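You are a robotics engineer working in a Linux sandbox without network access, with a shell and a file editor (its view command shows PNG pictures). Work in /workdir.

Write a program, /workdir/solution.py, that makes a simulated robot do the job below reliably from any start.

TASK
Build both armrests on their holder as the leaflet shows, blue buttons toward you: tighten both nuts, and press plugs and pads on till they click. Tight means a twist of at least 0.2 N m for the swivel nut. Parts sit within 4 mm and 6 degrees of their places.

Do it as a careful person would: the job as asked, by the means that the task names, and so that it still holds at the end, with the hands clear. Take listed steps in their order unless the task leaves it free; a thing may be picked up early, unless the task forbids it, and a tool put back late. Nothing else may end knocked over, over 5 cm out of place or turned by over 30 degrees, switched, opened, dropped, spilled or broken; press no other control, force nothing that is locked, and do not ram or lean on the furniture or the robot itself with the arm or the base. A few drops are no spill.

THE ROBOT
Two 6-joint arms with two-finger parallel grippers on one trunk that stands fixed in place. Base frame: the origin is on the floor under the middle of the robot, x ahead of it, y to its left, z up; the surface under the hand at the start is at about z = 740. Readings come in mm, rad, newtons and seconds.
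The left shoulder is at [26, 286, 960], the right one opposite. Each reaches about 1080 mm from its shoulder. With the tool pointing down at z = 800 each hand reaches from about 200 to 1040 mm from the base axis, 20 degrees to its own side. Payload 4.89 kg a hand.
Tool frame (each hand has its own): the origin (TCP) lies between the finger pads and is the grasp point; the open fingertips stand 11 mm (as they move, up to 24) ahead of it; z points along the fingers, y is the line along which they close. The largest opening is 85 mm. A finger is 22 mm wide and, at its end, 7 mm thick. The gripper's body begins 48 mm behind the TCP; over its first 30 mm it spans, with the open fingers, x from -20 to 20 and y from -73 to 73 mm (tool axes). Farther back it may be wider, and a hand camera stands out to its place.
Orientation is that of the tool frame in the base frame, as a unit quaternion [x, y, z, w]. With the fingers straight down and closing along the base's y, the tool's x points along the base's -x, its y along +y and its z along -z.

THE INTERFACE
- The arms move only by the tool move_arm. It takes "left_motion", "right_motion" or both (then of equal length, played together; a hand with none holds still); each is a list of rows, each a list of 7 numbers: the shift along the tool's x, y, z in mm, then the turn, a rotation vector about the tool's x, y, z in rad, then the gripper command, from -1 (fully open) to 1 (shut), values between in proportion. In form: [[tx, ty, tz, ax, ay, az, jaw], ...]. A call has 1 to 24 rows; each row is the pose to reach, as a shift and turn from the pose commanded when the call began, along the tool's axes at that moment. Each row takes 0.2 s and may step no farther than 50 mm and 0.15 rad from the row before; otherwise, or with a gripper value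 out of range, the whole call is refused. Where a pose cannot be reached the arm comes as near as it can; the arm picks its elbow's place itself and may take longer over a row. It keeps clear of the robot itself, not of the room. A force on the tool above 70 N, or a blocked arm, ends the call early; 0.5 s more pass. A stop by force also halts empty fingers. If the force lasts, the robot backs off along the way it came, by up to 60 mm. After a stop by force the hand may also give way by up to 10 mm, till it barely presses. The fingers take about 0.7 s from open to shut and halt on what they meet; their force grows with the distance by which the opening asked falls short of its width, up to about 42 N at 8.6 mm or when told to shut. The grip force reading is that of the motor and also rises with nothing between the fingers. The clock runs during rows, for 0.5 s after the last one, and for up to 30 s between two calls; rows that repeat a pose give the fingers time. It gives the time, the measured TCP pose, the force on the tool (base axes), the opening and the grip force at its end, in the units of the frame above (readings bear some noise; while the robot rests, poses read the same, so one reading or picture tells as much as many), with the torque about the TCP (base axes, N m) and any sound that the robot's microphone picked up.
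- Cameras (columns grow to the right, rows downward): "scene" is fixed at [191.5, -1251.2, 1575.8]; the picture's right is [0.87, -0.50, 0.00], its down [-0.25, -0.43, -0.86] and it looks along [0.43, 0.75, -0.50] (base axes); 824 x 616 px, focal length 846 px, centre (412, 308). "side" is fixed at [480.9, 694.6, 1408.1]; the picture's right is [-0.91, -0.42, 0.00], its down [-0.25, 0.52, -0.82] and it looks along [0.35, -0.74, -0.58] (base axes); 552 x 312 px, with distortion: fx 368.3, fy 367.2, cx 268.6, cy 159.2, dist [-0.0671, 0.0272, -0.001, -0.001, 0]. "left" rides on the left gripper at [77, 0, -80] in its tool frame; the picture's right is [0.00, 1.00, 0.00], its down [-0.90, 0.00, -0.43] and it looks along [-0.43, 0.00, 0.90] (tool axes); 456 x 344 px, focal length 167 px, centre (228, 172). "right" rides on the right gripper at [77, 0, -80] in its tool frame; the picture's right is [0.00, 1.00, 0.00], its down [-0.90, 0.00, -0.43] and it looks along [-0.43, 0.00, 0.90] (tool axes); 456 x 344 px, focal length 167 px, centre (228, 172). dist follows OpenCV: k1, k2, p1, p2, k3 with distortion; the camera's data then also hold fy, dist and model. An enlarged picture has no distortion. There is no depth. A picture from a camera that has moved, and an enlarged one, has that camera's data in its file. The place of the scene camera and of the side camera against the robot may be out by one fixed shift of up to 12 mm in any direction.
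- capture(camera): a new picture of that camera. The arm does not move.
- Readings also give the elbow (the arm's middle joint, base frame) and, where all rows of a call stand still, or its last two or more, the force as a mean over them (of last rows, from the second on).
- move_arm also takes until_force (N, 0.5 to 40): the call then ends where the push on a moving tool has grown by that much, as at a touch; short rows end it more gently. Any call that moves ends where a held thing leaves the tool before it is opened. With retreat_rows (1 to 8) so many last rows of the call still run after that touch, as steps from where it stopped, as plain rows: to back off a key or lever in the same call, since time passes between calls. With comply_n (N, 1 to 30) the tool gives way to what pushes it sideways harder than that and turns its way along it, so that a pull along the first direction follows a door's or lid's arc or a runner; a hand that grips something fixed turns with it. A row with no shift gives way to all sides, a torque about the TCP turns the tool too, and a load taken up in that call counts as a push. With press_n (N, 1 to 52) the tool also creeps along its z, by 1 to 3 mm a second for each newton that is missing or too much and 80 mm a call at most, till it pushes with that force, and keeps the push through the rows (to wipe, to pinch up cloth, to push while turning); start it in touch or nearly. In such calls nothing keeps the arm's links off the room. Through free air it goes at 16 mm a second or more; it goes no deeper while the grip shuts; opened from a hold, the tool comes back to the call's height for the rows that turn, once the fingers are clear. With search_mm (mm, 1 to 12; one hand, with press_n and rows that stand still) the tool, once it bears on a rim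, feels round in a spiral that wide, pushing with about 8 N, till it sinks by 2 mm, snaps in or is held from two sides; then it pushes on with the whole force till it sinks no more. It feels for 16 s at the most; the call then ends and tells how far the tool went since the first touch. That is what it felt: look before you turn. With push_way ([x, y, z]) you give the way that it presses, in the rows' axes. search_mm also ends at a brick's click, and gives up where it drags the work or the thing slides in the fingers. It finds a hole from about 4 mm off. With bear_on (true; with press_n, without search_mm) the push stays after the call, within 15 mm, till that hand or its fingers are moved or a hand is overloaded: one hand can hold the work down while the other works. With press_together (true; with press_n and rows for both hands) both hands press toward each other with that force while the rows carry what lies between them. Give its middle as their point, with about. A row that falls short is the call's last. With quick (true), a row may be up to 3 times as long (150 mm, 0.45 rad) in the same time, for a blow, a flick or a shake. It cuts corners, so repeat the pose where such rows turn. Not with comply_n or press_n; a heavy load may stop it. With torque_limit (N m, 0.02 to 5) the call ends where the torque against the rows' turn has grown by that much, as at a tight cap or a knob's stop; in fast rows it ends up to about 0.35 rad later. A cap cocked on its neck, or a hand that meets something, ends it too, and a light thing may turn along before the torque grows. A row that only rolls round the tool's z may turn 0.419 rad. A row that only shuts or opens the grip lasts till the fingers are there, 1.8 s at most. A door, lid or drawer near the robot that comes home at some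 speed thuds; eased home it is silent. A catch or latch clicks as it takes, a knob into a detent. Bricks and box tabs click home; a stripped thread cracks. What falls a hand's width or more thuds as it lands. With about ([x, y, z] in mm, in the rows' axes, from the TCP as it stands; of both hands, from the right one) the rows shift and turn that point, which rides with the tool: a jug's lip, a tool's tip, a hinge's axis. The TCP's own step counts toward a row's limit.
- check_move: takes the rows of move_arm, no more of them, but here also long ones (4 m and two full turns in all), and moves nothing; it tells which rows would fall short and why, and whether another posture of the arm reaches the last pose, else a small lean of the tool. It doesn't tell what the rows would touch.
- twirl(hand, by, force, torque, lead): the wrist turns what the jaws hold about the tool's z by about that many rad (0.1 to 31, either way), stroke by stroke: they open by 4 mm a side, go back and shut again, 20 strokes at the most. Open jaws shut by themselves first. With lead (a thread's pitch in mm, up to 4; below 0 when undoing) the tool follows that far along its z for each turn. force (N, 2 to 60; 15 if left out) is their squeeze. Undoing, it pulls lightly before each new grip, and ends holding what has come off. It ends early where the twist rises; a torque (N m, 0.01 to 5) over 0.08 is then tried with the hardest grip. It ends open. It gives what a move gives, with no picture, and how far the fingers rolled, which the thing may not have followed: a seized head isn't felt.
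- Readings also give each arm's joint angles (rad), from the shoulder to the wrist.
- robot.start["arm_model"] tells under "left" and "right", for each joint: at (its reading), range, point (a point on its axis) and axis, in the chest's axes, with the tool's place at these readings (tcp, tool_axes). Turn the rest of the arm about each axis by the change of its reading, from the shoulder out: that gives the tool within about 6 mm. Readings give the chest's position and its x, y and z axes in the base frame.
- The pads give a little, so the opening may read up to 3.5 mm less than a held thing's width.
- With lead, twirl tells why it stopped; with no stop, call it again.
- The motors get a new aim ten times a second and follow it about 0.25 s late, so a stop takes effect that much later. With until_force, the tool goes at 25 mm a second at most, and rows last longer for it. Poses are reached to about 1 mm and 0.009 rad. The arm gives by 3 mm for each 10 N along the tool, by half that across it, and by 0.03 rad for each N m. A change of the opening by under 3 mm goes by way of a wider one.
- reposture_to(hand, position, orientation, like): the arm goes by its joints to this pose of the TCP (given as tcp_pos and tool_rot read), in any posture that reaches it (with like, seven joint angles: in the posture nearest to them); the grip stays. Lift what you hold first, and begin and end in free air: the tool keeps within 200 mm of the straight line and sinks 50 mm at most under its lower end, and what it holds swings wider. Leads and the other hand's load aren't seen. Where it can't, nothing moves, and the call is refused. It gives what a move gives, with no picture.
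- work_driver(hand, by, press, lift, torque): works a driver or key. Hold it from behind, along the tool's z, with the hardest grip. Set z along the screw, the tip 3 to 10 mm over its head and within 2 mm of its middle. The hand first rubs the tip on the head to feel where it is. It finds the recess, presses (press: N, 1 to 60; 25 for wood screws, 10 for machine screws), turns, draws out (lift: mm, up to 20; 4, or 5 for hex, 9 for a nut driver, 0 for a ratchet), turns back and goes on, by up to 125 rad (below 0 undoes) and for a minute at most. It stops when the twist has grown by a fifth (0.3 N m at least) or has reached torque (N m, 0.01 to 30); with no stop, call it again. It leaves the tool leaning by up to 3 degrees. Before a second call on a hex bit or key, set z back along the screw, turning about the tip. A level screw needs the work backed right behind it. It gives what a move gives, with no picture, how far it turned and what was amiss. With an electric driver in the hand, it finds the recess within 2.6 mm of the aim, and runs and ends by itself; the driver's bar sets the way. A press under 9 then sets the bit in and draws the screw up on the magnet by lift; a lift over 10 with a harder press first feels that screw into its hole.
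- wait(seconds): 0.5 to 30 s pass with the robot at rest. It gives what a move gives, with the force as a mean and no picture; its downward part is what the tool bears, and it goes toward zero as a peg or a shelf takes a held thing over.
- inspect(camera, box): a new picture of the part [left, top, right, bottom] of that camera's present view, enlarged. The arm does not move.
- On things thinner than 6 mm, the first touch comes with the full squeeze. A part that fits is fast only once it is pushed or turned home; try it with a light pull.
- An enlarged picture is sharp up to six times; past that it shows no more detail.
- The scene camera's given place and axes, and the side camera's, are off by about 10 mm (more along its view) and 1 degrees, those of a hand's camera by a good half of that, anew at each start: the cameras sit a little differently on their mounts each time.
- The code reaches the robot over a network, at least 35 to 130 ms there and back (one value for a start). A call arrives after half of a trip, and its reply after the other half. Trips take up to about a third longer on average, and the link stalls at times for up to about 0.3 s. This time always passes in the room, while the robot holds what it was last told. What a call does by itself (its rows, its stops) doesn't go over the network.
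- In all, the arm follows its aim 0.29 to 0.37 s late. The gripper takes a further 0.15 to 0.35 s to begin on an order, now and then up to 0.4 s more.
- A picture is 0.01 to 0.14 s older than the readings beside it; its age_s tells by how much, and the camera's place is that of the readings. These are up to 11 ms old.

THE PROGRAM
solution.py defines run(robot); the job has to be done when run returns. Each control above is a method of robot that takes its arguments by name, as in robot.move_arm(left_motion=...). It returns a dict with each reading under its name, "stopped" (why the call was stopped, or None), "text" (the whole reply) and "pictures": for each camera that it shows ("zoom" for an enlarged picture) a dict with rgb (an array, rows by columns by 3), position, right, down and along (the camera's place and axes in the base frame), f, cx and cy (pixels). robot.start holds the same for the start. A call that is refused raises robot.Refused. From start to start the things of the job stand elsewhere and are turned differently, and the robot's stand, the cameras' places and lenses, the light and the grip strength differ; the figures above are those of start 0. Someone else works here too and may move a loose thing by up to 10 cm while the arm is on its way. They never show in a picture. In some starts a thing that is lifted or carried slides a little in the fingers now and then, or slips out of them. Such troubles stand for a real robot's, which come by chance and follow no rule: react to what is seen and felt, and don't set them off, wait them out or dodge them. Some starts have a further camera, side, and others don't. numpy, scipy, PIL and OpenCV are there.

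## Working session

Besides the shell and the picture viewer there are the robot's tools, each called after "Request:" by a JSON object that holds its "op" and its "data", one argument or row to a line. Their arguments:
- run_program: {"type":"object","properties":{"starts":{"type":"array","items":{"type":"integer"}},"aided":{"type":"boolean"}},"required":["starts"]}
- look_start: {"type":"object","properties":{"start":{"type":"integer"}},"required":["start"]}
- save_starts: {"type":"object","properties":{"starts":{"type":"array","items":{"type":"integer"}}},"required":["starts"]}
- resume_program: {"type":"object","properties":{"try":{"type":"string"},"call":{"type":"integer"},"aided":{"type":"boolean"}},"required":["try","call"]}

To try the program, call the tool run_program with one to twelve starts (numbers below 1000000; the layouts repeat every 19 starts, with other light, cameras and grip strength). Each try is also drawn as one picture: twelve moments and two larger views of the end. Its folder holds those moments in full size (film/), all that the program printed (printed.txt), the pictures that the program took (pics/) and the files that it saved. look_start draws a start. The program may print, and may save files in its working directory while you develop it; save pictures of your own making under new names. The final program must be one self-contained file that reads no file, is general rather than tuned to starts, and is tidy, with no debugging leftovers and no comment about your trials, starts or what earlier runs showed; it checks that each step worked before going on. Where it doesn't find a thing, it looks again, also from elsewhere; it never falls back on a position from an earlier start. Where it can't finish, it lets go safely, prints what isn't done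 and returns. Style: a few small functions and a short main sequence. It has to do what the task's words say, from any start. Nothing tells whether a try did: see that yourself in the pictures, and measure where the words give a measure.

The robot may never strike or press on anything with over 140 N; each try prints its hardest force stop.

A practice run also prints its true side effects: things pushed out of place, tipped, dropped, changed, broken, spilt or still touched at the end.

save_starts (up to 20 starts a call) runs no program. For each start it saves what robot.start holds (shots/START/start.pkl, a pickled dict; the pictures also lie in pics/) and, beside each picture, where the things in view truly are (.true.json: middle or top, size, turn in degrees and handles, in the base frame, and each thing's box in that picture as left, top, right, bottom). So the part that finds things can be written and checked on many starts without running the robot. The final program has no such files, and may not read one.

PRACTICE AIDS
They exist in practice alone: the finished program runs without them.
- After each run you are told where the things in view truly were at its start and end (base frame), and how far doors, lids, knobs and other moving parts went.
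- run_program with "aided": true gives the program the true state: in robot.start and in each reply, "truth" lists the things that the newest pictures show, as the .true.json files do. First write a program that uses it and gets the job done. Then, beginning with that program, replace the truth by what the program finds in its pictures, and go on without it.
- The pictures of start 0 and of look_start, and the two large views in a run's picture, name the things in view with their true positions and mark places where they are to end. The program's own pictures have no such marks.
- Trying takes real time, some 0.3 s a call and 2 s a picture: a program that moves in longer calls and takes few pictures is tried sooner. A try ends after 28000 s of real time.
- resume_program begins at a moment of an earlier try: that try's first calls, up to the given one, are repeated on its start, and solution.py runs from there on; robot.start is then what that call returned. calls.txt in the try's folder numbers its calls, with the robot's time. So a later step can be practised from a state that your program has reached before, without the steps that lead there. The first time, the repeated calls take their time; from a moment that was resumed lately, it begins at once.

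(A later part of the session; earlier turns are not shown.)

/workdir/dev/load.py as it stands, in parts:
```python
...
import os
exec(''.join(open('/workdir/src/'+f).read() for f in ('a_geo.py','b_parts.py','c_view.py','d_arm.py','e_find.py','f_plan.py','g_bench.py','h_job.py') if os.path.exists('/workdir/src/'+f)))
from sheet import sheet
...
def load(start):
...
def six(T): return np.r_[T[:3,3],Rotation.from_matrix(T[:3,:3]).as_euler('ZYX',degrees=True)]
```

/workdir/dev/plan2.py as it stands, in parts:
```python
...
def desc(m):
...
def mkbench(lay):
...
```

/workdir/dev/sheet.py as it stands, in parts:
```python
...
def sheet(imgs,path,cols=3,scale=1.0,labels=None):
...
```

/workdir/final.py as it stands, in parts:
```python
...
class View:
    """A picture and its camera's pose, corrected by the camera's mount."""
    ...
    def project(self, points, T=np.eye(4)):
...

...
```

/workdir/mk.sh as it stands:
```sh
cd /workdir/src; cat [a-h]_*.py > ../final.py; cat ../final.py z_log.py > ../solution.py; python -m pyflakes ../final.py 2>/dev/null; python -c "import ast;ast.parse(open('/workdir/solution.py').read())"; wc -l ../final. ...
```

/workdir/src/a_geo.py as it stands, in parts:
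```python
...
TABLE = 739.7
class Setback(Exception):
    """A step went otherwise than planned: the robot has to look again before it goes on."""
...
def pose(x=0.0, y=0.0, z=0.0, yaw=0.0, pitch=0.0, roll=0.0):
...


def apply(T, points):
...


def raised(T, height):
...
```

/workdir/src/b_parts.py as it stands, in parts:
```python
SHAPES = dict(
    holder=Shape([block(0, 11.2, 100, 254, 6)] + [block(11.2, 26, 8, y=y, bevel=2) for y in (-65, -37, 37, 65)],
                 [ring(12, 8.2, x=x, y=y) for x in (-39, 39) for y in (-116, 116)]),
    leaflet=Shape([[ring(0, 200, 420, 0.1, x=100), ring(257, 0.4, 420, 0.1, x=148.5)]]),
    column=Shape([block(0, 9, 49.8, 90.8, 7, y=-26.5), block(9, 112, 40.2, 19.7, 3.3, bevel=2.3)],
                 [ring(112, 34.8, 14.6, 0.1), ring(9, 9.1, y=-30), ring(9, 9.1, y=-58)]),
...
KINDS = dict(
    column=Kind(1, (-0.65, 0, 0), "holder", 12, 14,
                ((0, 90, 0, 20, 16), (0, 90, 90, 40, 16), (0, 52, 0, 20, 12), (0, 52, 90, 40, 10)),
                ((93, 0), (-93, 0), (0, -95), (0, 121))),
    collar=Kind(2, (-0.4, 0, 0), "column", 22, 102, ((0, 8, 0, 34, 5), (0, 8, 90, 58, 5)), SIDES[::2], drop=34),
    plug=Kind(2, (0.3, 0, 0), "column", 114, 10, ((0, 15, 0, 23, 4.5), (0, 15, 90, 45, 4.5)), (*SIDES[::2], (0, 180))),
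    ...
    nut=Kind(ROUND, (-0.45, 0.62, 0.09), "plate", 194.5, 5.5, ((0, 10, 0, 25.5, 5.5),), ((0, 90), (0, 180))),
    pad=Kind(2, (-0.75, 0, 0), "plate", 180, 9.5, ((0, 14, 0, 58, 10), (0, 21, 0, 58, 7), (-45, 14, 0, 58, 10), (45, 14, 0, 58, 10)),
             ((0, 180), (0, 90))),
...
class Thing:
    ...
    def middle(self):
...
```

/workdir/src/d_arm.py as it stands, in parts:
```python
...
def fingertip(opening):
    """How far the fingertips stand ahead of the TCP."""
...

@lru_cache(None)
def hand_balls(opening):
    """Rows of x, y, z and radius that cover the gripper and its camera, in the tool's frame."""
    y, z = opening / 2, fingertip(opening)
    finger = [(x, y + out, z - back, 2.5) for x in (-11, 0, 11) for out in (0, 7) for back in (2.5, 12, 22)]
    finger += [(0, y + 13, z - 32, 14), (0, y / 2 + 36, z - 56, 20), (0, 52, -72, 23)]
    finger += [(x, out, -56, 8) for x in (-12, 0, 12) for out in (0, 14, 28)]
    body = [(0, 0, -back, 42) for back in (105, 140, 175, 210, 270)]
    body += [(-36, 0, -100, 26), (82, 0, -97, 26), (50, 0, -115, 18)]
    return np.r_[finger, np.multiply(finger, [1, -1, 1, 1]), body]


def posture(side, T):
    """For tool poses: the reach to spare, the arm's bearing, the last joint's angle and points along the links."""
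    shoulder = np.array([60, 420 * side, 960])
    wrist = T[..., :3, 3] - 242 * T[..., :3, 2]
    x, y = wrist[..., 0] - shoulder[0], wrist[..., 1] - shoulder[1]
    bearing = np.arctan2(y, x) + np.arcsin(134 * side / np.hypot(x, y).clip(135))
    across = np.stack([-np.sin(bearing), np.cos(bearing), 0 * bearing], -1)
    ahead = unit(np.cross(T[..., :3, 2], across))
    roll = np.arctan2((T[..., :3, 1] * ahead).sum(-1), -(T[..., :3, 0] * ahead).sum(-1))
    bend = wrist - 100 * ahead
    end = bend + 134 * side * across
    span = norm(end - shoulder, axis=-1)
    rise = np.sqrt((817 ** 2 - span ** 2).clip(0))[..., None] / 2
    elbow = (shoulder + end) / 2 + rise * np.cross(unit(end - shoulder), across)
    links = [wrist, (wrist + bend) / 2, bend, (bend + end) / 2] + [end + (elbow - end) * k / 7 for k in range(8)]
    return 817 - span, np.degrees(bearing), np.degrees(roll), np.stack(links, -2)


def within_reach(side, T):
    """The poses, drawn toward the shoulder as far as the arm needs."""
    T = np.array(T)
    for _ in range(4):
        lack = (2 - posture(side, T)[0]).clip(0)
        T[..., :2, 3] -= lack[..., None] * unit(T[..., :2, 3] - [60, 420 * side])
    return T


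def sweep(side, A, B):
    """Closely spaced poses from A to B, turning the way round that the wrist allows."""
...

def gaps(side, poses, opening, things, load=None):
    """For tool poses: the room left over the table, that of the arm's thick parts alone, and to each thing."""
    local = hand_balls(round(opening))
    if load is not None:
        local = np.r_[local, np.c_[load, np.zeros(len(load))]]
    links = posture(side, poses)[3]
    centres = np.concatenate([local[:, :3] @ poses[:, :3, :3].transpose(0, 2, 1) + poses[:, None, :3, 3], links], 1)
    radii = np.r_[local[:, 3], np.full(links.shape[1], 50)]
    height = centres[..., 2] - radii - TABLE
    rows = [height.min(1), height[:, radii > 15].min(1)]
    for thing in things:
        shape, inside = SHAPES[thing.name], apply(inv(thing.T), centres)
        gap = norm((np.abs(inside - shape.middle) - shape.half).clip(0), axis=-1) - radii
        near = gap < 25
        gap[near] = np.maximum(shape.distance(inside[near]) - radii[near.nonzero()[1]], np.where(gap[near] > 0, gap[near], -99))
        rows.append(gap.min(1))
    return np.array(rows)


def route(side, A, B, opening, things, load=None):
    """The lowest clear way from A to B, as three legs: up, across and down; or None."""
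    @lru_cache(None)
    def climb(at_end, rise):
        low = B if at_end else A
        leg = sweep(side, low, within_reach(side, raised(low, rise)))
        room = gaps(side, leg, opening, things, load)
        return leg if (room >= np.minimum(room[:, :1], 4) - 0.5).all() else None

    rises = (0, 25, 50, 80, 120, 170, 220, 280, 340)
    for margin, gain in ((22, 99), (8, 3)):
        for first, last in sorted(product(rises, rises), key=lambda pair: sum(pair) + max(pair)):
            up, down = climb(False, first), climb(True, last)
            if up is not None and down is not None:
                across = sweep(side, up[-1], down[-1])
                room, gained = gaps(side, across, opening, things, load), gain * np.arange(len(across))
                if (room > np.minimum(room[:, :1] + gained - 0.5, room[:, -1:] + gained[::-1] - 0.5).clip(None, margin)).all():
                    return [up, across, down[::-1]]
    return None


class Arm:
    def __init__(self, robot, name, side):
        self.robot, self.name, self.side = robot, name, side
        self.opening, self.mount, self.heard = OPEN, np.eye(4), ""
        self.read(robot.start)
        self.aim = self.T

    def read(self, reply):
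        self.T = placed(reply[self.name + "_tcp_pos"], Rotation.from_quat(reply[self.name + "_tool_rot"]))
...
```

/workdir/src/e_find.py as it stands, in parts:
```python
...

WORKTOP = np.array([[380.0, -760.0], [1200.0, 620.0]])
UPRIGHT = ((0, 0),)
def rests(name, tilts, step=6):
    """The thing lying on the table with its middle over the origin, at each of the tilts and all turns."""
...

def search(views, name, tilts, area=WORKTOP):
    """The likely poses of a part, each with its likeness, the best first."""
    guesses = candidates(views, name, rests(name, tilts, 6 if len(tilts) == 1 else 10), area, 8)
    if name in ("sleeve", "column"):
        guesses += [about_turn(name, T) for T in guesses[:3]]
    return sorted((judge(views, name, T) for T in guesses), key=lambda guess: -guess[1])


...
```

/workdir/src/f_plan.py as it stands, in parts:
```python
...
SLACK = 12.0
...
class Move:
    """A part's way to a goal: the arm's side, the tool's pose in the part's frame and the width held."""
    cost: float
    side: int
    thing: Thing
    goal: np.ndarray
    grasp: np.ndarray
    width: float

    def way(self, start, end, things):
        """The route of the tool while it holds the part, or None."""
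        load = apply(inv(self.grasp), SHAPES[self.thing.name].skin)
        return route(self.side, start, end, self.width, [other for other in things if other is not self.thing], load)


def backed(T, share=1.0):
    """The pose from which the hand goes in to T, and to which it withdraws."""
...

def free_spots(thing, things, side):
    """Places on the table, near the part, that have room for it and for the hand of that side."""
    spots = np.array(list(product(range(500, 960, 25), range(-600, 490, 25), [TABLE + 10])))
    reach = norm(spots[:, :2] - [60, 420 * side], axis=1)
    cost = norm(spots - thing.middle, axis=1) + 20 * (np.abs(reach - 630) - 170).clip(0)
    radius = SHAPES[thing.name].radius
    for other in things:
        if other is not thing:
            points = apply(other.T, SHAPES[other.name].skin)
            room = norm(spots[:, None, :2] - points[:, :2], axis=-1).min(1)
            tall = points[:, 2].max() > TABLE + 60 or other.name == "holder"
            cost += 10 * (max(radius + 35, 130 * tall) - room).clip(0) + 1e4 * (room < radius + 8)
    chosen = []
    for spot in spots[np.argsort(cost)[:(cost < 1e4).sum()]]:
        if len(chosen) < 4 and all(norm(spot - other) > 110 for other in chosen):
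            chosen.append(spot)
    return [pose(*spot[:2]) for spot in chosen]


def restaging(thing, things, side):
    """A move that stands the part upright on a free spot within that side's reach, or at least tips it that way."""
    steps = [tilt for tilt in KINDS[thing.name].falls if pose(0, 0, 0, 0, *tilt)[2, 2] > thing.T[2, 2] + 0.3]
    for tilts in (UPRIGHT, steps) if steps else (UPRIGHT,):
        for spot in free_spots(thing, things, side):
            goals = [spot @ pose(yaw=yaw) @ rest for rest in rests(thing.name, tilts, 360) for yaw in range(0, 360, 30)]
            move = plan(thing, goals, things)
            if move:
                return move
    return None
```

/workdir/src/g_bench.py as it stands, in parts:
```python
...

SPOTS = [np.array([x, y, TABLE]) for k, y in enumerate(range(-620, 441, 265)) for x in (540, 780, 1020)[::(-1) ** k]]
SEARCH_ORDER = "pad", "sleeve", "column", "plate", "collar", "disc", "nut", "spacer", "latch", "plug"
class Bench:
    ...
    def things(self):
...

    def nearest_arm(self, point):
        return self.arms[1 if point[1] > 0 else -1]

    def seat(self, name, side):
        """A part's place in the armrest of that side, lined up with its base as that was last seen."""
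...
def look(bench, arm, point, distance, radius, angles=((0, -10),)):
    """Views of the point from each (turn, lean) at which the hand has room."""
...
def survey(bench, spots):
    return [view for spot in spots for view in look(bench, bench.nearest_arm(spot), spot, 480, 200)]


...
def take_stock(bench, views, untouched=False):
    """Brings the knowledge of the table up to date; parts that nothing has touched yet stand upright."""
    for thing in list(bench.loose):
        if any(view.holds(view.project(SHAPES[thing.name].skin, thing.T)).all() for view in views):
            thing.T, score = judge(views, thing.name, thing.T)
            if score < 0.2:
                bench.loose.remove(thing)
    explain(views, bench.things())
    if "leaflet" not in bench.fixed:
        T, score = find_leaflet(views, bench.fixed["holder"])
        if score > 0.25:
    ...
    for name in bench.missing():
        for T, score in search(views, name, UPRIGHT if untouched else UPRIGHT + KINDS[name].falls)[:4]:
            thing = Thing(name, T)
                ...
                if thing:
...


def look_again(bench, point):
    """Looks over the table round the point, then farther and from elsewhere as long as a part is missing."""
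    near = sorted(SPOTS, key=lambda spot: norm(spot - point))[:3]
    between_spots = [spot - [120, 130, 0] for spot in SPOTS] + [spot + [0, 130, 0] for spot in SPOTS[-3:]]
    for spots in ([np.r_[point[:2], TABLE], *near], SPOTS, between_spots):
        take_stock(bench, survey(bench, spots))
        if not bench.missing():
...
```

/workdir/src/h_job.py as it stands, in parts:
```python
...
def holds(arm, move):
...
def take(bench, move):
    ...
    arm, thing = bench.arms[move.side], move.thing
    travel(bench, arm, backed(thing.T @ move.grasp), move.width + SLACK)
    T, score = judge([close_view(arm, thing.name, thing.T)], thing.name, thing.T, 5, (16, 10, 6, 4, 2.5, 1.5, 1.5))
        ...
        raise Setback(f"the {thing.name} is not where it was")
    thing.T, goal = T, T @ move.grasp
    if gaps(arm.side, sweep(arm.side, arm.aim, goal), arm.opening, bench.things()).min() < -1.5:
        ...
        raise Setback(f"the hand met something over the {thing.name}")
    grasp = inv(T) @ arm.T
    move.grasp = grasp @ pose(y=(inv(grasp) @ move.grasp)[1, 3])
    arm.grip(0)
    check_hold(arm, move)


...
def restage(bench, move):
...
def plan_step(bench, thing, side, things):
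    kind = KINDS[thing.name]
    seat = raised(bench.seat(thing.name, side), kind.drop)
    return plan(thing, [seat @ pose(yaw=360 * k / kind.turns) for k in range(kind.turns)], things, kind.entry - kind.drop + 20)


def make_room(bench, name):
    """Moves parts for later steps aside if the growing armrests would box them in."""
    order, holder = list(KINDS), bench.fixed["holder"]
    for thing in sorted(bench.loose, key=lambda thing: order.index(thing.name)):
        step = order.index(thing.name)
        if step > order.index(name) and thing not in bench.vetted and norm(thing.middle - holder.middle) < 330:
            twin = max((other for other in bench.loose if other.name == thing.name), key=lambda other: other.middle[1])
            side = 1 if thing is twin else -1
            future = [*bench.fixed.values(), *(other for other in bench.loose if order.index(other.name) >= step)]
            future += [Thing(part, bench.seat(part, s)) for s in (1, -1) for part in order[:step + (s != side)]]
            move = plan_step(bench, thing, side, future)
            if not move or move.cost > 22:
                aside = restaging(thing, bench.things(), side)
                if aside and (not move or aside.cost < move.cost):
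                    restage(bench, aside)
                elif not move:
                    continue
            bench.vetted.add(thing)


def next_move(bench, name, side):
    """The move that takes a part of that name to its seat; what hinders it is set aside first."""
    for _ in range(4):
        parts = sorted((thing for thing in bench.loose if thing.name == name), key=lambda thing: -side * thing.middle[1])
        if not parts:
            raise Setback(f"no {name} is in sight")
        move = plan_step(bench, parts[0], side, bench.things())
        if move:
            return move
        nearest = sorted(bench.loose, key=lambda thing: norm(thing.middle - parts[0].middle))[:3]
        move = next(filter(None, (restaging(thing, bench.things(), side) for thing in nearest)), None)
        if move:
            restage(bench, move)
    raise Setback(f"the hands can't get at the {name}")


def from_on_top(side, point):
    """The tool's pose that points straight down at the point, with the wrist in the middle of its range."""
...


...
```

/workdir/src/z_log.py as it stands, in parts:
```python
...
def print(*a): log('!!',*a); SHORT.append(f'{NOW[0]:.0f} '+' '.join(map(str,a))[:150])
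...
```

```bash
cd /workdir; export OMP_NUM_THREADS=1 OPENBLAS_NUM_THREADS=1; cat /tmp/p1.txt | tail -2 | cut -c1-200; nproc; time python -m cProfile -s tottime dev/plan2.py 2 2>&1 | head -30
```

```text
0  >plat29(w48 L20/20)[575.  75.] >pad6(w58 L0/0)[ 550. -200.] >pad5(w58 L0/0)[625. 375.] colu21(w40 L20/20) slee20(w8 L0/0) xlat xdis xpla 138s
1  >pad11(w58 L0/0)[525. 475.] >pad11(w58 L0/0)[ 675. -500.] xlat 101s
1
2  >pad8(w58 L0/0)[500. -75.] >pad14(w58 L5/5)[500. 400.] xcol slee22(w8 L10/10) plat27(w48 L20/20) 118s
         4558716 function calls (4543556 primitive calls) in 127.061 seconds

   Ordered by: internal time

   ncalls  tottime  percall  cumtime  percall filename:lineno(function)
     1417   35.437    0.025  108.891    0.077 <string>:409(gaps)
    29035   20.826    0.001   20.841    0.001 <string>:30(apply)
   196507   20.528    0.000   20.528    0.000 {method 'reduce' of 'numpy.ufunc' objects}
    27148    9.702    0.000   15.639    0.001 <string>:121(distance)
    61242    6.769    0.000   21.675    0.000 _linalg.py:2623(norm)
    51255    5.990    0.000    5.991    0.000 _methods.py:98(_clip)
     8443    3.881    0.000   11.354    0.001 <string>:366(posture)
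    27148    2.460    0.000    2.460    0.000 {method 'nonzero' of 'numpy.ndarray' objects}
    16886    2.286    0.000    2.355    0.000 shape_base.py:380(stack)
    27219    1.926    0.000    3.537    0.000 _linalg.py:557(inv)
    82260    1.442    0.000    1.895    0.000 <string>:22(pose)
    17070    1.161    0.000    3.233    0.000 numeric.py:1556(cross)
     1078    1.138    0.001    7.415    0.007 <string>:393(sweep)
   111623    0.766    0.000    0.766    0.000 {built-in method numpy.array}
   102532    0.666    0.000    0.968    0.000 numeric.py:1420(normalize_axis_tuple)
    27164    0.649    0.000    1.892    0.000 fromnumeric.py:69(_wrapreduction)
    77533    0.633    0.000    0.635    0.000 {built-in method builtins.getattr}
       10    0.515    0.051    2.497    0.250 <string>:610(grasps)
    51234    0.500    0.000    1.717    0.000 numeric.py:1482(moveaxis)
    22490    0.393    0.000    1.186    0.000 <string>:38(unit)
    64688    0.345    0.000    0.345    0.000 {method 'astype' of 'numpy.ndarray' objects}
    27150    0.333    0.000    2.224    0.000 fromnumeric.py:3190(min)
     1392    0.296    0.000    5.283    0.004 <string>:384(within_reach)
    47483    0.279    0.000    6.233    0.000 {method 'clip' of 'numpy.ndarray' objects}
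real	2m7.951s
user	1m56.594s
sys	0m4.214s
```

```bash
cd /workdir; python - <<'EOF'
p='src/d_arm.py'; s=open(p).read()
old=s[s.index("def gaps("):s.index("def route(")]
new='''def gaps(side, poses, opening, things, load=None):
    """For tool poses: the room left over the table, that of the arm's thick parts alone, and to each thing (up to 25)."""
    local = hand_balls(round(opening))
    if load is not None:
        local = np.r_[local, np.c_[load, np.zeros(len(load))]]
    links = posture(side, poses)[3]
    centres = np.concatenate([local[:, :3] @ poses[:, :3, :3].transpose(0, 2, 1) + poses[:, None, :3, 3], links], 1)
    radii = np.r_[local[:, 3], np.full(links.shape[1], 50)]
    height = centres[..., 2] - radii - TABLE
    room = np.vstack([height.min(1), height[:, radii > 15].min(1), np.full((len(things), len(poses)), 25.0)])
    for row, thing in zip(room[2:], things):
        shape = SHAPES[thing.name]
        which, ball = np.nonzero(height < apply(thing.T, shape.skin)[:, 2].max() + 30 - TABLE)
        inside = apply(inv(thing.T), centres[which, ball])
        outside = norm((np.abs(inside - shape.middle) - shape.half).clip(0), axis=1)
        near = outside - radii[ball] < 25
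        distance = np.maximum(shape.distance(inside[near]), np.where(outside[near] > 0, outside[near], -99))
        np.minimum.at(row, which[near], distance - radii[ball[near]])
    return room


'''
s=s.replace(old,new); open(p,'w').write(s)
p='src/f_plan.py'; s=open(p).read()
old=s[s.index("@lru_cache(None)\ndef grasps"):s.index("def free_spots")]
new='''@lru_cache(None)
def grasps(name):
    """For each pinch of a part: its width, the tool's poses in the part's frame and their costs."""
    kind, found = KINDS[name], []
    options = np.array(list(product((0, 180) if kind.turns == 1 else (0,), (-5, 5, *range(-180, 180, 10)),
                                    (0, -7, 7), (1, 0.7, 0.45))))
    for rank, (x, z, turn, width, depth) in enumerate(kind.pinches):
        poses = [pose(x, 0, z, turn + yaw, 180 - lean) @ pose(aside, 0, share * depth - fingertip(width))
                 for yaw, lean, aside, share in options]
        found.append((width, np.array(poses), 3 * rank + 0.4 * np.abs(options[:, 2]) + 12 * (1 - options[:, 3])))
    return found


def alike(name, T):
    """All poses in which the part looks as it does at T."""
    return np.array([T @ pose(yaw=360 * k / KINDS[name].turns) for k in range(KINDS[name].turns)])


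def visits(poses, rise):
    """Poses that the hand passes when it goes in to these and lifts from them."""
    return np.array([poses, raised(poses, rise), backed(poses, 0.4), backed(poses)])


def strain(side, poses, rise):
    """What these tool poses cost the arm; infinite where it can't take them."""
    lean = np.degrees(np.arccos(-poses[..., 2, 2].clip(-1, 1)))
    cost = np.where((lean < 76) & (np.abs(poses[..., 2, 1]) < 0.35), 0.15 * lean, np.inf)
    spare, _, roll, _ = posture(side, visits(poses[cost < np.inf], rise))
    roll = np.abs(roll).max(0)
    cost[cost < np.inf] += np.where((spare.min(0) > 4) & (roll < 166), (roll / 120) ** 2, np.inf)
    return cost


def crowding(side, poses, rise, cost, opening, things):
    """The costs of these tool poses, raised by what stands near; infinite where the hand would touch something."""
    cost, possible = cost.copy(), cost < np.inf
    room = gaps(side, visits(poses[possible], rise).reshape(-1, 4, 4), opening, things).reshape(2 + len(things), 4, -1).min(1)
    cost[possible] += np.where(room.min(0) > 0.8, ((14 - room[1:]).clip(0) ** 2).sum(0) / 20, np.inf)
    return cost


def plan(thing, goals, things, rise=20):
    """The easiest move of a part, by either arm, to one of the goals, coming down from that high; or None."""
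    others, best, limit = [other for other in things if other is not thing], None, np.inf
    for (width, G, cost), side in product(grasps(thing.name), (1, -1)):
        picks, places = alike(thing.name, thing.T)[:, None] @ G, np.array(goals)[:, None] @ G
        lever = np.abs(np.cross(thing.middle - picks[..., :3, 3], picks[..., :3, 1])[..., 2])
        taking, placing = cost + 0.15 * lever + strain(side, picks, 30), strain(side, places, rise)
        least = taking.min(0) + placing.min(0)
        for batch in np.array_split(least.argsort(), 24):
            if least[batch[0]] > limit - 1 or least[batch[0]] == np.inf:
                break
            first = crowding(side, picks[:, batch], 30, taking[:, batch], width + SLACK, things)
            last = crowding(side, places[:, batch], rise, placing[:, batch], width + SLACK, others)
            k = (first.min(0) + last.min(0)).argmin()
            pick, place = picks[first[:, k].argmin(), batch[k]], places[last[:, k].argmin(), batch[k]]
            grasp = inv(thing.T) @ pick
            move = Move(first[:, k].min() + last[:, k].min(), side, thing, place @ inv(grasp), grasp, width)
            if move.cost < limit and move.way(pick, raised(place, rise), things):
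                best, limit = move, move.cost
    return best


'''
s=s.replace(old,new); open(p,'w').write(s)
p='src/h_job.py'; s=open(p).read()
s=s.replace('''    seat = raised(bench.seat(thing.name, side), kind.drop)
    return plan(thing, [seat @ pose(yaw=360 * k / kind.turns) for k in range(kind.turns)], things, kind.entry - kind.drop + 20)
''','''    goals = alike(thing.name, raised(bench.seat(thing.name, side), kind.drop))
    return plan(thing, goals, things, kind.entry - kind.drop + 20)
''')
open(p,'w').write(s)
p='src/b_parts.py'; s=open(p).read()
s=s.replace("(-45, 14, 0, 58, 10), (45, 14, 0, 58, 10))","(-45, 14, 0, 58, 10), (45, 14, 0, 58, 10))")
open(p,'w').write(s)
EOF
export OMP_NUM_THREADS=1 OPENBLAS_NUM_THREADS=1; time python -m cProfile -s cumtime dev/plan2.py 2 2>&1 | head -30
```

```text
2  >pad8(w58 L0/0)[500. -75.] >pad14(w58 L5/5)[500. 400.] xcol slee21(w8 L10/10) plat24(w48 L20/20) 186s
         17124623 function calls (17109462 primitive calls) in 187.795 seconds

   Ordered by: cumulative time

   ncalls  tottime  percall  cumtime  percall filename:lineno(function)
    400/1    0.078    0.000  187.802  187.802 {built-in method builtins.exec}
        1    0.001    0.001  187.802  187.802 plan2.py:1(<module>)
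       31    0.121    0.004  185.890    5.996 <string>:653(plan)
       29    0.003    0.000  181.776    6.268 <string>:1048(plan_step)
       20    0.002    0.000  169.346    8.467 <string>:1054(make_room)
       84    0.004    0.000  165.610    1.972 <string>:601(way)
       84    0.479    0.006  165.601    1.971 <string>:430(route)
     5288   54.058    0.010  152.756    0.029 <string>:409(gaps)
     4830    4.024    0.001   26.633    0.006 <string>:393(sweep)
   115672   13.334    0.000   26.019    0.000 <string>:121(distance)
    34102    8.640    0.000   25.286    0.001 <string>:366(posture)
   819806   24.875    0.000   24.875    0.000 {method 'reduce' of 'numpy.ufunc' objects}
   251652    5.976    0.000   22.043    0.000 _linalg.py:2623(norm)
   231898   20.990    0.000   21.100    0.000 <string>:30(apply)
     1086    0.073    0.000   20.400    0.019 <string>:432(climb)
     5916    1.028    0.000   18.674    0.003 <string>:384(within_reach)
      458    0.070    0.000   17.960    0.039 <string>:645(crowding)
       20    0.000    0.000   16.712    0.836 <string>:1074(next_move)
   115672    0.255    0.000   10.516    0.000 fromnumeric.py:2018(nonzero)
   129450    0.306    0.000   10.326    0.000 fromnumeric.py:51(_wrapfunc)
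   115672    9.865    0.000    9.865    0.000 {method 'nonzero' of 'numpy.ndarray' objects}
    68388    2.979    0.000    9.291    0.000 numeric.py:1556(cross)
   116250    4.757    0.000    8.839    0.000 _linalg.py:557(inv)
   337080    0.701    0.000    8.364    0.000 {method 'max' of 'numpy.ndarray' objects}
real	3m11.923s
user	3m6.913s
sys	0m0.693s
```

```bash
cd /workdir; python - <<'EOF'
p='src/d_arm.py'; s=open(p).read()
old=s[s.index("    rises = (0, 25, 50"):s.index("class Arm:")]
new='''    rises, tight = (0, 25, 55, 100, 160, 240, 330), None
    for first, last in sorted(product(rises, rises), key=lambda pair: sum(pair) + max(pair)):
        up, down = climb(False, first), climb(True, last)
        if up is not None and down is not None:
            across = sweep(side, up[-1], down[-1])
            room, gained = gaps(side, across, opening, things, load), 3 * np.arange(len(across))
            if room.min() > 22:
                return [up, across, down[::-1]]
            if not tight and (room > np.minimum(room[:, :1] + gained, room[:, -1:] + gained[::-1]).clip(None, 9) - 0.5).all():
                tight = [up, across, down[::-1]]
                if len(across) < 5:
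                    break
    return tight


'''
s=s.replace(old,new); open(p,'w').write(s)
p='src/f_plan.py'; s=open(p).read()
old=s[s.index("def plan("):s.index("def free_spots")]
new='''def pinch_move(side, thing, pinch, goals, things, rise, limit):
    """The easiest move by this arm and pinch, if there is one that costs less than the limit."""
    width, G, cost = pinch
    others, best = [other for other in things if other is not thing], None
    picks, places = alike(thing.name, thing.T)[:, None] @ G, np.array(goals)[:, None] @ G
    lever = np.abs(np.cross(thing.middle - picks[..., :3, 3], picks[..., :3, 1])[..., 2])
    taking, placing = cost + 0.15 * lever + strain(side, picks, 30), strain(side, places, rise)
    least = taking.min(0) + placing.min(0)
    for batch in np.array_split(least.argsort(), 24):
        if least[batch[0]] >= limit:
            break
        first = crowding(side, picks[:, batch], 30, taking[:, batch], width + SLACK, things)
        last = crowding(side, places[:, batch], rise, placing[:, batch], width + SLACK, others)
        total = first.min(0) + last.min(0)
        if total.min() < limit:
            k, limit = total.argmin(), total.min()
            grasp = inv(thing.T) @ picks[first[:, k].argmin(), batch[k]]
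            best = Move(limit, side, thing, places[last[:, k].argmin(), batch[k]] @ inv(grasp), grasp, width)
    return best


def plan(thing, goals, things, rise=20):
    """The easiest move of a part to one of the goals, coming down from that high; or None."""
    best = None
    for pinch, side in product(grasps(thing.name), (1, -1)):
        move = pinch_move(side, thing, pinch, goals, things, rise, best.cost if best else np.inf)
        if move and move.way(thing.T @ move.grasp, raised(move.goal, rise) @ move.grasp, things):
            best = move
    return best


'''
s=s.replace(old,new); open(p,'w').write(s)
EOF
export OMP_NUM_THREADS=1 OPENBLAS_NUM_THREADS=1; (timeout 560 python dev/plan2.py 0 1 2 3 4 5 6 7 8 9 > /tmp/p1.txt 2>&1 &) ; timeout 560 python dev/plan2.py 10 11 12 13 14 15 16 17 18 > /tmp/p2.txt 2>&1; cat /tmp/p1.txt /tmp/p2.txt
```

```text
0  >plat29(w48 L20/20)[575.  75.] >pad5(w58 L0/0)[ 550. -200.] >pad5(w58 L0/0)[625. 375.] slee19(w8 L0/0) xdis xpla 45s
1  >pad11(w58 L0/0)[525. 475.] >pad11(w58 L0/0)[ 675. -500.] xlat 28s
2  >pad8(w58 L0/0)[500. -75.] >pad14(w58 L5/5)[500. 400.] xcol slee21(w8 L10/10) plat24(w48 L20/20) 28s
3  >latc10(w16 L0/0)[700. 200.] >pad29(w58 L40/40)[550. -25.] >pad6(w58 L0/0)[650. 475.] >slee14(w46 L30/30)[ 825. -575.] slee19(w8 L0/0) 21s
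4  >pad5(w58 L0/0)[ 525. -500.] xcol xcol xdis 42s
5  >latc14(w16 L20/20)[600. 150.] >spac7(w22 L5/5)[700. 200.] >nut5(w26 L0/0)[550.  50.] >nut12(w26 L0/0)[ 625. -150.] >pad12(w58 L0/0)[ 575. -425.] xcol latc26(w16 L30/30) xlat xlat spac24(w22 L10/10) 48s
6  >latc17(w16 L5/5)[ 550. -150.] >pad7(w58 L0/0)[525. 475.] >pad5(w58 L0/0)[ 550. -475.] coll21(w58 L10/10) xplu xplu 36s
7  spac22(w22 L20/20) 38s
8  >spac6(w22 L0/0)[ 550. -175.] >nut5(w26 L0/0)[ 675. -325.] >pad5(w58 L0/0)[ 500. -575.] >pad5(w58 L0/0)[575. 450.] xcol xplu >slee11(w46 L20/20)[ 850. -550.] slee19(w8 L0/0) xdis xspa 48s
9  >nut7(w26 L5/5)[775. 200.] >pad11(w58 L0/0)[500.  50.] >pad6(w58 L0/0)[ 575. -525.] xcol xplu spac20(w22 L5/5) xspa 41s
10  >latc18(w16 L0/0)[575. 175.] >pad5(w58 L0/0)[525. 475.] plug20(w23 L30/30) xlat xlat 34s
11  >latc13(w16 L5/5)[ 775. -325.] >spac6(w22 L0/0)[ 650. -175.] >pad9(w58 L5/5)[625. 325.] >slee24(w8 L20/20)[ 850. -450.] slee38(w8 L60/60) >pad5(w58 L0/0)[525. 225.] >pad5(w58 L0/0)[525. 225.] >pad5(w58 L0/0)[525. 225.] >pad5(w58 L0/0)[525. 225.] NONE pad-1 50s
12  >coll13(w34 L20/20)[650. -50.] >latc16(w16 L5/5)[650.  75.] >pad11(w58 L0/0)[725. 250.] >slee15(w46 L30/30)[ 700. -375.] slee18(w8 L0/0) spac22(w22 L20/20) 26s
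13  >plat14(w48 L20/20)[625. 200.] >spac14(w22 L0/0)[600. -75.] >spac7(w22 L5/5)[ 675. -250.] >nut5(w26 L0/0)[600. 100.] >pad5(w58 L0/0)[ 525. -325.] xcol slee18(w8 L0/0) slee22(w8 L10/10) 50s
14  >plug9(w23 L10/10)[ 800. -275.] >spac14(w22 L0/0)[600.   0.] >pad11(w58 L0/0)[675. 475.] >slee18(w46 L40/40)[ 675. -425.] 37s
15  >latc6(w16 L0/0)[ 625. -225.] >pad5(w58 L0/0)[ 825. -600.] >colu12(w20 L20/20)[ 638. -577.] >slee24(w8 L20/20)[850. 400.] latc22(w16 L20/20) disc21(w40 L20/20) xspa 37s
```

```bash
cd /workdir; export OMP_NUM_THREADS=1 OPENBLAS_NUM_THREADS=1; cat > /tmp/q.py <<'EOF'
__name__='x'
exec(open('/workdir/dev/plan2.py').read())
for lay,name in ((0,'sleeve'),(13,'sleeve'),(11,'sleeve')):
  b=mkbench(lay)
  for side in (-1,1):
    th=max((t for t in b.loose if t.name==name),key=lambda t:t.middle[1]*side); print(lay,side,six(th.T))
    for pinch in grasps(name):
        m=pinch_move(side,th,pinch,alike(name,b.seat(name,side)),b.things(),117,np.inf)
        print('  ',pinch[0],m and desc(m), m and bool(m.way(th.T@m.grasp,raised(m.goal,117)@m.grasp,b.things())))
b=mkbench(11); th=max((t for t in b.loose if t.name=='pad'),key=lambda t:t.middle[0]); print(six(th.T),six(b.fixed['leaflet'].T))
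for w,G,c in grasps('pad'):
    P=alike('pad',th.T)[:,None]@G; s=strain(-1,P,30); cr=crowding(-1,P,30,s,70,b.things()); print(np.isfinite(s).sum(),s.min(),np.isfinite(cr).sum(),cr.min())
print(free_spots(th,b.things(),-1))
EOF
python /tmp/q.py; cat /tmp/p2.txt | tail -3
```

```text
0 -1 [ 855.8 -695.7  739.7  143.6    0.     0. ]
   46 None None
   35.5 None None
   57.5 None None
   8 None None
   8 slee19(w8 L0/0) True
0 1 [853.3 349.  739.7  92.4   0.    0. ]
   46 slee7(w46 L5/5) True
   35.5 None None
   57.5 None None
   8 slee19(w8 L10/10) True
   8 slee25(w8 L20/20) True
13 -1 [ 810.5 -363.2  739.7 -176.5    0.     0. ]
   46 None None
   35.5 None None
   57.5 None None
   8 None None
   8 slee18(w8 L0/0) True
13 1 [989.7 348.8 739.7 -95.8   0.    0. ]
   46 None None
   35.5 None None
   57.5 None None
   8 None None
   8 slee22(w8 L10/10) True
11 -1 [1032.3 -438.8  739.7  110.     0.     0. ]
   46 None None
   35.5 None None
   57.5 None None
   8 None None
   8 None None
11 1 [1139.2  291.5  739.7   93.2    0.     0. ]
   46 None None
   35.5 None None
   57.5 None None
   8 None None
   8 slee38(w8 L60/60) True
[1003.4 -127.   739.7   89.7    0.     0. ] [1069.1 -154.5  739.7    0.5    0.     0. ]
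0 inf 0 inf
0 inf 0 inf
0 inf 0 inf
0 inf 0 inf
[array([[   1.,    0.,    0.,  850.],
       [   0.,    1.,    0., -550.],
       [  -0.,    0.,    1.,    0.],
       [   0.,    0.,    0.,    1.]]), array([[  1.,   0.,   0., 500.],
       [  0.,   1.,   0.,  25.],
       [ -0.,   0.,   1.,   0.],
       [  0.,   0.,   0.,   1.]]), array([[  1.,   0.,   0., 500.],
       [  0.,   1.,   0., 225.],
       [ -0.,   0.,   1.,   0.],
       [  0.,   0.,   0.,   1.]]), array([[  1.,   0.,   0., 600.],
       [  0.,   1.,   0., 275.],
       [ -0.,   0.,   1.,   0.],
       [  0.,   0.,   0.,   1.]])]
13  >plat14(w48 L20/20)[625. 200.] >spac14(w22 L0/0)[600. -75.] >spac7(w22 L5/5)[ 675. -250.] >nut5(w26 L0/0)[600. 100.] >pad5(w58 L0/0)[ 525. -325.] xcol slee18(w8 L0/0) slee22(w8 L10/10) 50s
14  >plug9(w23 L10/10)[ 800. -275.] >spac14(w22 L0/0)[600.   0.] >pad11(w58 L0/0)[675. 475.] >slee18(w46 L40/40)[ 675. -425.] 37s
15  >latc6(w16 L0/0)[ 625. -225.] >pad5(w58 L0/0)[ 825. -600.] >colu12(w20 L20/20)[ 638. -577.] >slee24(w8 L20/20)[850. 400.] latc22(w16 L20/20) disc21(w40 L20/20) xspa 37s
```

```bash
cd /workdir; export OMP_NUM_THREADS=1 OPENBLAS_NUM_THREADS=1; cat > /tmp/q.py <<'EOF'
exec(open('/workdir/dev/load.py').read())
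st=pickle.load(open('shots/0/start.pkl','rb')); print([j['range'] for j in st['arm_model']['left']['joints']] if 'joints' in st['arm_model']['left'] else st['arm_model']['left'])
ims=[]
for s in range(57,76):
    V,E,O=load(s); c=6.0
    X,Y=np.meshgrid(np.arange(1500,200,-c),np.arange(1000,-1100,-c),indexing='ij'); P=np.dstack([X,Y,0*X+TABLE])
    im=np.zeros((*X.shape,3),np.uint8)
    st=pickle.load(open(f'shots/{s%19}/start.pkl','rb'))
    for v in [View(st['pictures'][k],np.eye(4)) for k in ('scene',)]+V:
        px=v.project(P).astype(np.float32); m=v.holds(px); im[m]=cv2.remap(v.rgb,px,None,cv2.INTER_LINEAR)[m]
    f=lambda x,y:(int((1000-y)/c),int((1500-x)/c))
    cv2.rectangle(im,f(500,475),f(950,-600),(255,0,0),1); ims.append(im)
sheet(ims,'pics/a.png',5,1,[s%19 for s in range(57,76)])
EOF
python /tmp/q.py
```

```text
{'at': [0.24627, 0.09233, 0.0, 1.65492, 1.74777, 1.57045, 0.24609], 'range': [[-2.96706, 2.96706], [-1.65806, 1.95477], [0.0, 0.0], [0.03491, 2.86234], [-1.15192, 4.76475], [-2.96706, 2.96706], [-3.05433, 3.05433]], 'point': [[60.0, 420.0, 0.0], [26.4, 286.2, 0.0], [26.4, 286.2, 0.0], [96.3, 403.6, 423.2], [470.6, 309.6, 354.3], [439.6, 186.4, 354.3], [536.6, 162.0, 254.4]], 'axis': [[0.0, 0.0, -1.0], [0.2438, 0.9698, 0.0], [0.0, 0.0, 0.0], [0.2438, 0.9698, 0.0], [-0.2438, -0.9698, 0.0], [0.9698, -0.2438, 0.0003], [-0.0003, 0.0004, 1.0]], 'slides': [False, False, False, False, False, False, False], 'tcp': [536.7, 161.9, 112.3], 'tool_axes': [[-1.0, 0.0002, -0.0003], [0.0002, 1.0, -0.0004], [0.0003, -0.0004, -1.0]]}
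```

View /workdir/pics/a.png

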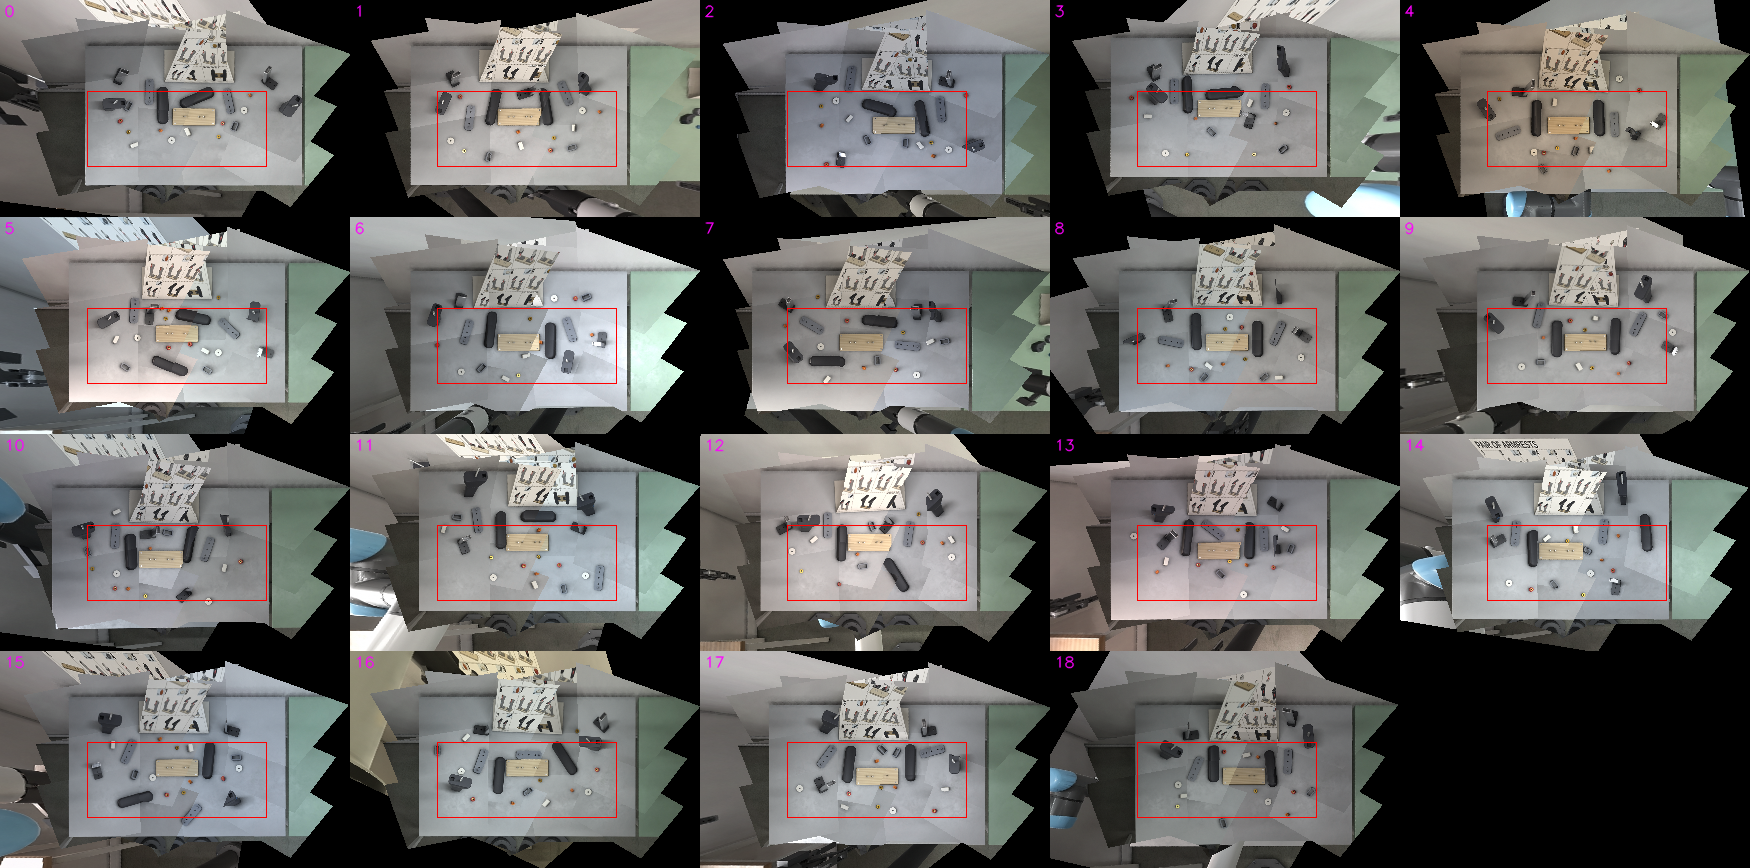

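```bash
cd /workdir; python - <<'EOF'
def sub(p,*pairs):
    s=open(p).read()
    for a,b in pairs:
        assert a in s,(p,a)
        s=s.replace(a,b)
    open(p,'w').write(s)
def cut(p,a,b,new):
    s=open(p).read(); i=s.index(a); j=s.index(b,i) if b else len(s); open(p,'w').write(s[:i]+new+s[j:])
open('dev/ed.py','w').write('''def sub(p,*pairs):
    p='/workdir/src/'+p; s=open(p).read()
    for a,b in pairs:
        assert a in s,(p,a)
        s=s.replace(a,b)
    open(p,'w').write(s)
def cut(p,a,b,new):
    p='/workdir/src/'+p; s=open(p).read(); i=s.index(a); j=s.index(b,i) if b else len(s); open(p,'w').write(s[:i]+new+s[j:])
''')
exec(open('dev/ed.py').read())
sub('b_parts.py',("(0, 21, 0, 58, 7)","(0, 19, 0, 58, 7)"))
sub('e_find.py',("WORKTOP = np.array([[380.0, -760.0], [1200.0, 620.0]])","WORKTOP = np.array([[-410, -650], [400, 650]])  # round the holder"),
    ("def search(views, name, tilts, area=WORKTOP):","def search(views, name, tilts, area):"))
sub('f_plan.py',('''    """A part's way to a goal: the arm's side, the tool's pose in the part's frame and the width held."""''',
 '''    """A part's way to a goal. The tool's pose in the part's frame is pick at first, and grasp once it is squeezed."""'''),
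 ("    goal: np.ndarray\n    grasp","    goal: np.ndarray\n    pick: np.ndarray\n    grasp"),
 ("move.way(thing.T @ move.grasp,","move.way(thing.T @ move.pick,"))
cut('f_plan.py',"@lru_cache(None)\ndef grasps","def alike",'''@lru_cache(None)
def grasps(name):
    """For each pinch of a part: its width, the tool's poses before and after the squeeze, and their costs."""
    kind, found = KINDS[name], []
    options = np.array(list(product((0, 180) if kind.turns == 1 else (0,), (-5, 5, *range(-180, 180, 10)),
                                    (0, -7, 7, -14, 14), (1, 0.7, 0.45))))
    for rank, (x, z, turn, width, depth) in enumerate(kind.pinches):
        poses = np.array([[pose(x, 0, z, turn + yaw, 180 - lean, askew * k) @ pose(z=share * depth - fingertip(width))
                           for yaw, lean, askew, share in options] for k in (1, 0)])
        found.append((width, *poses, 3 * rank + 0.07 * options[:, 2] ** 2 + 12 * (1 - options[:, 3])))
    return found


''')
cut('f_plan.py',"def pinch_move","def plan(",'''def pinch_move(side, thing, pinch, goals, things, rise, limit):
    """The easiest move by this arm and pinch, if there is one that costs less than the limit."""
    width, before, after, cost = pinch
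    others, best = [other for other in things if other is not thing], None
    starts = alike(thing.name, thing.T)
    picks, places = starts[:, None] @ before, np.array(goals)[:, None] @ after
    lever = np.abs(np.cross(thing.middle - picks[..., :3, 3], picks[..., :3, 1])[..., 2])
    taking, placing = cost + 0.15 * lever + strain(side, picks, 30), strain(side, places, rise)
    least = taking.min(0) + placing.min(0)
    for batch in np.array_split(least.argsort(), 30):
        if least[batch[0]] >= limit:
            break
        first = crowding(side, picks[:, batch], 30, taking[:, batch], width + SLACK, things)
        last = crowding(side, places[:, batch], rise, placing[:, batch], width + SLACK, others)
        total = first.min(0) + last.min(0)
        if total.min() < limit:
            k, limit = total.argmin(), total.min()
            turn = inv(thing.T) @ starts[first[:, k].argmin()]
            best = Move(limit, side, thing, goals[last[:, k].argmin()] @ inv(turn),
                        turn @ before[batch[k]], turn @ after[batch[k]], width)
    return best


''')
cut('f_plan.py',"def free_spots",None,'''def free_spots(thing, things, side):
    """Places on the table, near the part, that have room for it and for the hand of that side."""
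    holder, radius = next(other for other in things if other.name == "holder"), SHAPES[thing.name].radius
    (near, right), (_, left) = WORKTOP + np.array([[1], [-1]]) * (radius + 30)
    spots = apply(holder.T, list(product(np.arange(near, 150, 25), np.arange(right, left, 25), [10])))
    reach = norm(spots[:, :2] - [60, 420 * side], axis=1)
    cost = norm(spots - thing.middle, axis=1) + 20 * (np.abs(reach - 630) - 170).clip(0)
    for other in things:
        if other is not thing:
            points = apply(other.T, SHAPES[other.name].skin)
            room = norm(spots[:, None, :2] - points[:, :2], axis=-1).min(1)
            tall = points[:, 2].max() > TABLE + 60 or other is holder
            cost += 10 * (max(radius + 35, 130 * tall) - room).clip(0) + 1e4 * (room < radius + 8)
    chosen = []
    for spot in spots[np.argsort(cost)[:(cost < 1e4).sum()]]:
        if len(chosen) < 4 and all(norm(spot - other) > 110 for other in chosen):
            chosen.append(spot)
    return [pose(*spot[:2]) for spot in chosen]


def restaging(thing, things, side):
    """A move that stands the part upright on a free spot within that side's reach, or at least tips it that way."""
    steps = [tilt for tilt in KINDS[thing.name].falls if pose(0, 0, 0, 0, *tilt)[2, 2] > thing.T[2, 2] + 0.3]
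    wishes = [(UPRIGHT, range(-60, 61, 30)), (UPRIGHT, range(0, 360, 30))] + [(steps, range(0, 360, 30))] * bool(steps)
    for (tilts, yaws), spot in product(wishes, free_spots(thing, things, side)):
        move = plan(thing, [spot @ pose(yaw=yaw) @ rest for rest in rests(thing.name, tilts, 360) for yaw in yaws], things)
        if move:
            return move
    return None
''')
sub('g_bench.py',("SPOTS = [np.array([x, y, TABLE]) for k, y in enumerate(range(-620, 441, 265)) for x in (540, 780, 1020)[::(-1) ** k]]",
 "SPOTS = np.array([(x, y, 0) for k, y in enumerate(range(-520, 521, 260)) for x in (-260, -20, 220)[::(-1) ** k]])"),
 ('''    def nearest_arm(self''','''    def due(self, name):
        """Which loose part of that name goes to which side."""
        parts = sorted((thing for thing in self.loose if thing.name == name), key=lambda thing: thing.middle[1])
        return dict(zip((side for side in (-1, 1) if (name, side) not in self.built), parts))

    def nearest_arm(self'''),
 ('''    return [view for spot in spots for view in look(bench, bench.nearest_arm(spot), spot, 480, 200)]''',
  '''    """Views of spots on the table, which are given in the holder's frame."""
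    points = apply(bench.fixed["holder"].T, spots)
    return [view for point in points for view in look(bench, bench.nearest_arm(point), point, 480, 200)]'''),
 ('''        for T, score in search(views, name, UPRIGHT if untouched else UPRIGHT + KINDS[name].falls)[:4]:''',
  '''        tilts = UPRIGHT if untouched else UPRIGHT + KINDS[name].falls
        for T, score in search(views, name, tilts, bench.fixed["holder"].middle[:2] + WORKTOP)[:4]:'''))
cut('g_bench.py',"    near = sorted(SPOTS","        take_stock(bench, survey",'''    here = apply(inv(bench.fixed["holder"].T), point) * [1, 1, 0]
    near = [here, *sorted(SPOTS, key=lambda spot: norm(spot - here))[:3]]
    for spots in (near, SPOTS, SPOTS * [1, 0.85, 0] + [80, 130, 0], SPOTS * [1, 0.85, 0] - [80, 130, 0]):
''')
sub('h_job.py',("backed(thing.T @ move.grasp), move.width + SLACK)","backed(thing.T @ move.pick), move.width + SLACK)"),
 ("thing.T, goal = T, T @ move.grasp","thing.T, goal = T, T @ move.pick"),
 ('''    grasp = inv(T) @ arm.T
    move.grasp = grasp @ pose(y=(inv(grasp) @ move.grasp)[1, 3])
''','''    move.grasp = move.grasp @ pose(*(inv(goal) @ arm.T)[:3, 3] * [1, 0, 1])
'''))
cut('h_job.py',"def make_room","def from_on_top",'''def make_room(bench, name):
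    """Sets aside parts that are awkward to fetch now, or that the growing armrests would box in."""
    order, holder = list(KINDS), bench.fixed["holder"]
    for step, side in product(range(order.index(name), len(order)), (-1, 1)):
        thing = bench.due(order[step]).get(side)
        if thing and thing not in bench.vetted and (thing.name == name or norm(thing.middle - holder.middle) < 330):
            future = [*bench.fixed.values(), *(other for other in bench.loose if order.index(other.name) >= step)]
            future += [Thing(part, bench.seat(part, s)) for s in (1, -1) for part in order[:step + (s != side)]]
            move = plan_step(bench, thing, side, future)
            aside = (not move or move.cost > 23) and restaging(thing, bench.things(), side)
            if aside and (not move or aside.cost < move.cost):
                restage(bench, aside)
            elif move:
                bench.vetted.add(thing)


def next_move(bench, name, side):
    """The move that takes a part of that name to its seat; what hinders it is set aside first."""
    for _ in range(4):
        part = bench.due(name).get(side)
        if not part:
            raise Setback(f"no {name} is in sight")
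        move = plan_step(bench, part, side, bench.things())
        if move:
            return move
        nearest = sorted(bench.loose, key=lambda thing: norm(thing.middle - part.middle))[:3]
        move = next(filter(None, (restaging(thing, bench.things(), side) for thing in nearest)), None)
        if not move:
            break
        restage(bench, move)
    raise Setback(f"the hands can't get at the {name}")


''')
EOF
bash mk.sh
export OMP_NUM_THREADS=1 OPENBLAS_NUM_THREADS=1; (timeout 560 python dev/plan2.py 0 1 2 3 4 5 6 7 8 9 > /tmp/p1.txt 2>&1 &) ; timeout 560 python dev/plan2.py 11 16 17 18 10 12 13 14 15 > /tmp/p2.txt 2>&1; cat /tmp/p1.txt /tmp/p2.txt
```

```text
1198 ../final.py
0  >pad5(w58 L0/0)[ 554. -197.] slee19(w8 L0/0) xdis plat23(w48 L5/5) 61s
1  >pad13(w58 L0/0)[ 653. -496.] >pad13(w58 L0/0)[529. 479.] xlat 50s
2  >pad13(w58 L0/0)[ 478. -174.] >pad8(w58 L0/0)[477.   1.] xcol >plat24(w48 L20/20)[794. 120.] xpad 61s
11  >latc14(w16 L0/0)[ 762. -314.] >spac6(w22 L0/0)[ 657. -169.] >pad27(w58 L40/40)[ 855. -547.] >pad9(w58 L5/5)[627. 328.] >slee21(w46 L30/30)[ 857. -369.] >slee37(w8 L60/60)[855. 381.] 71s
```

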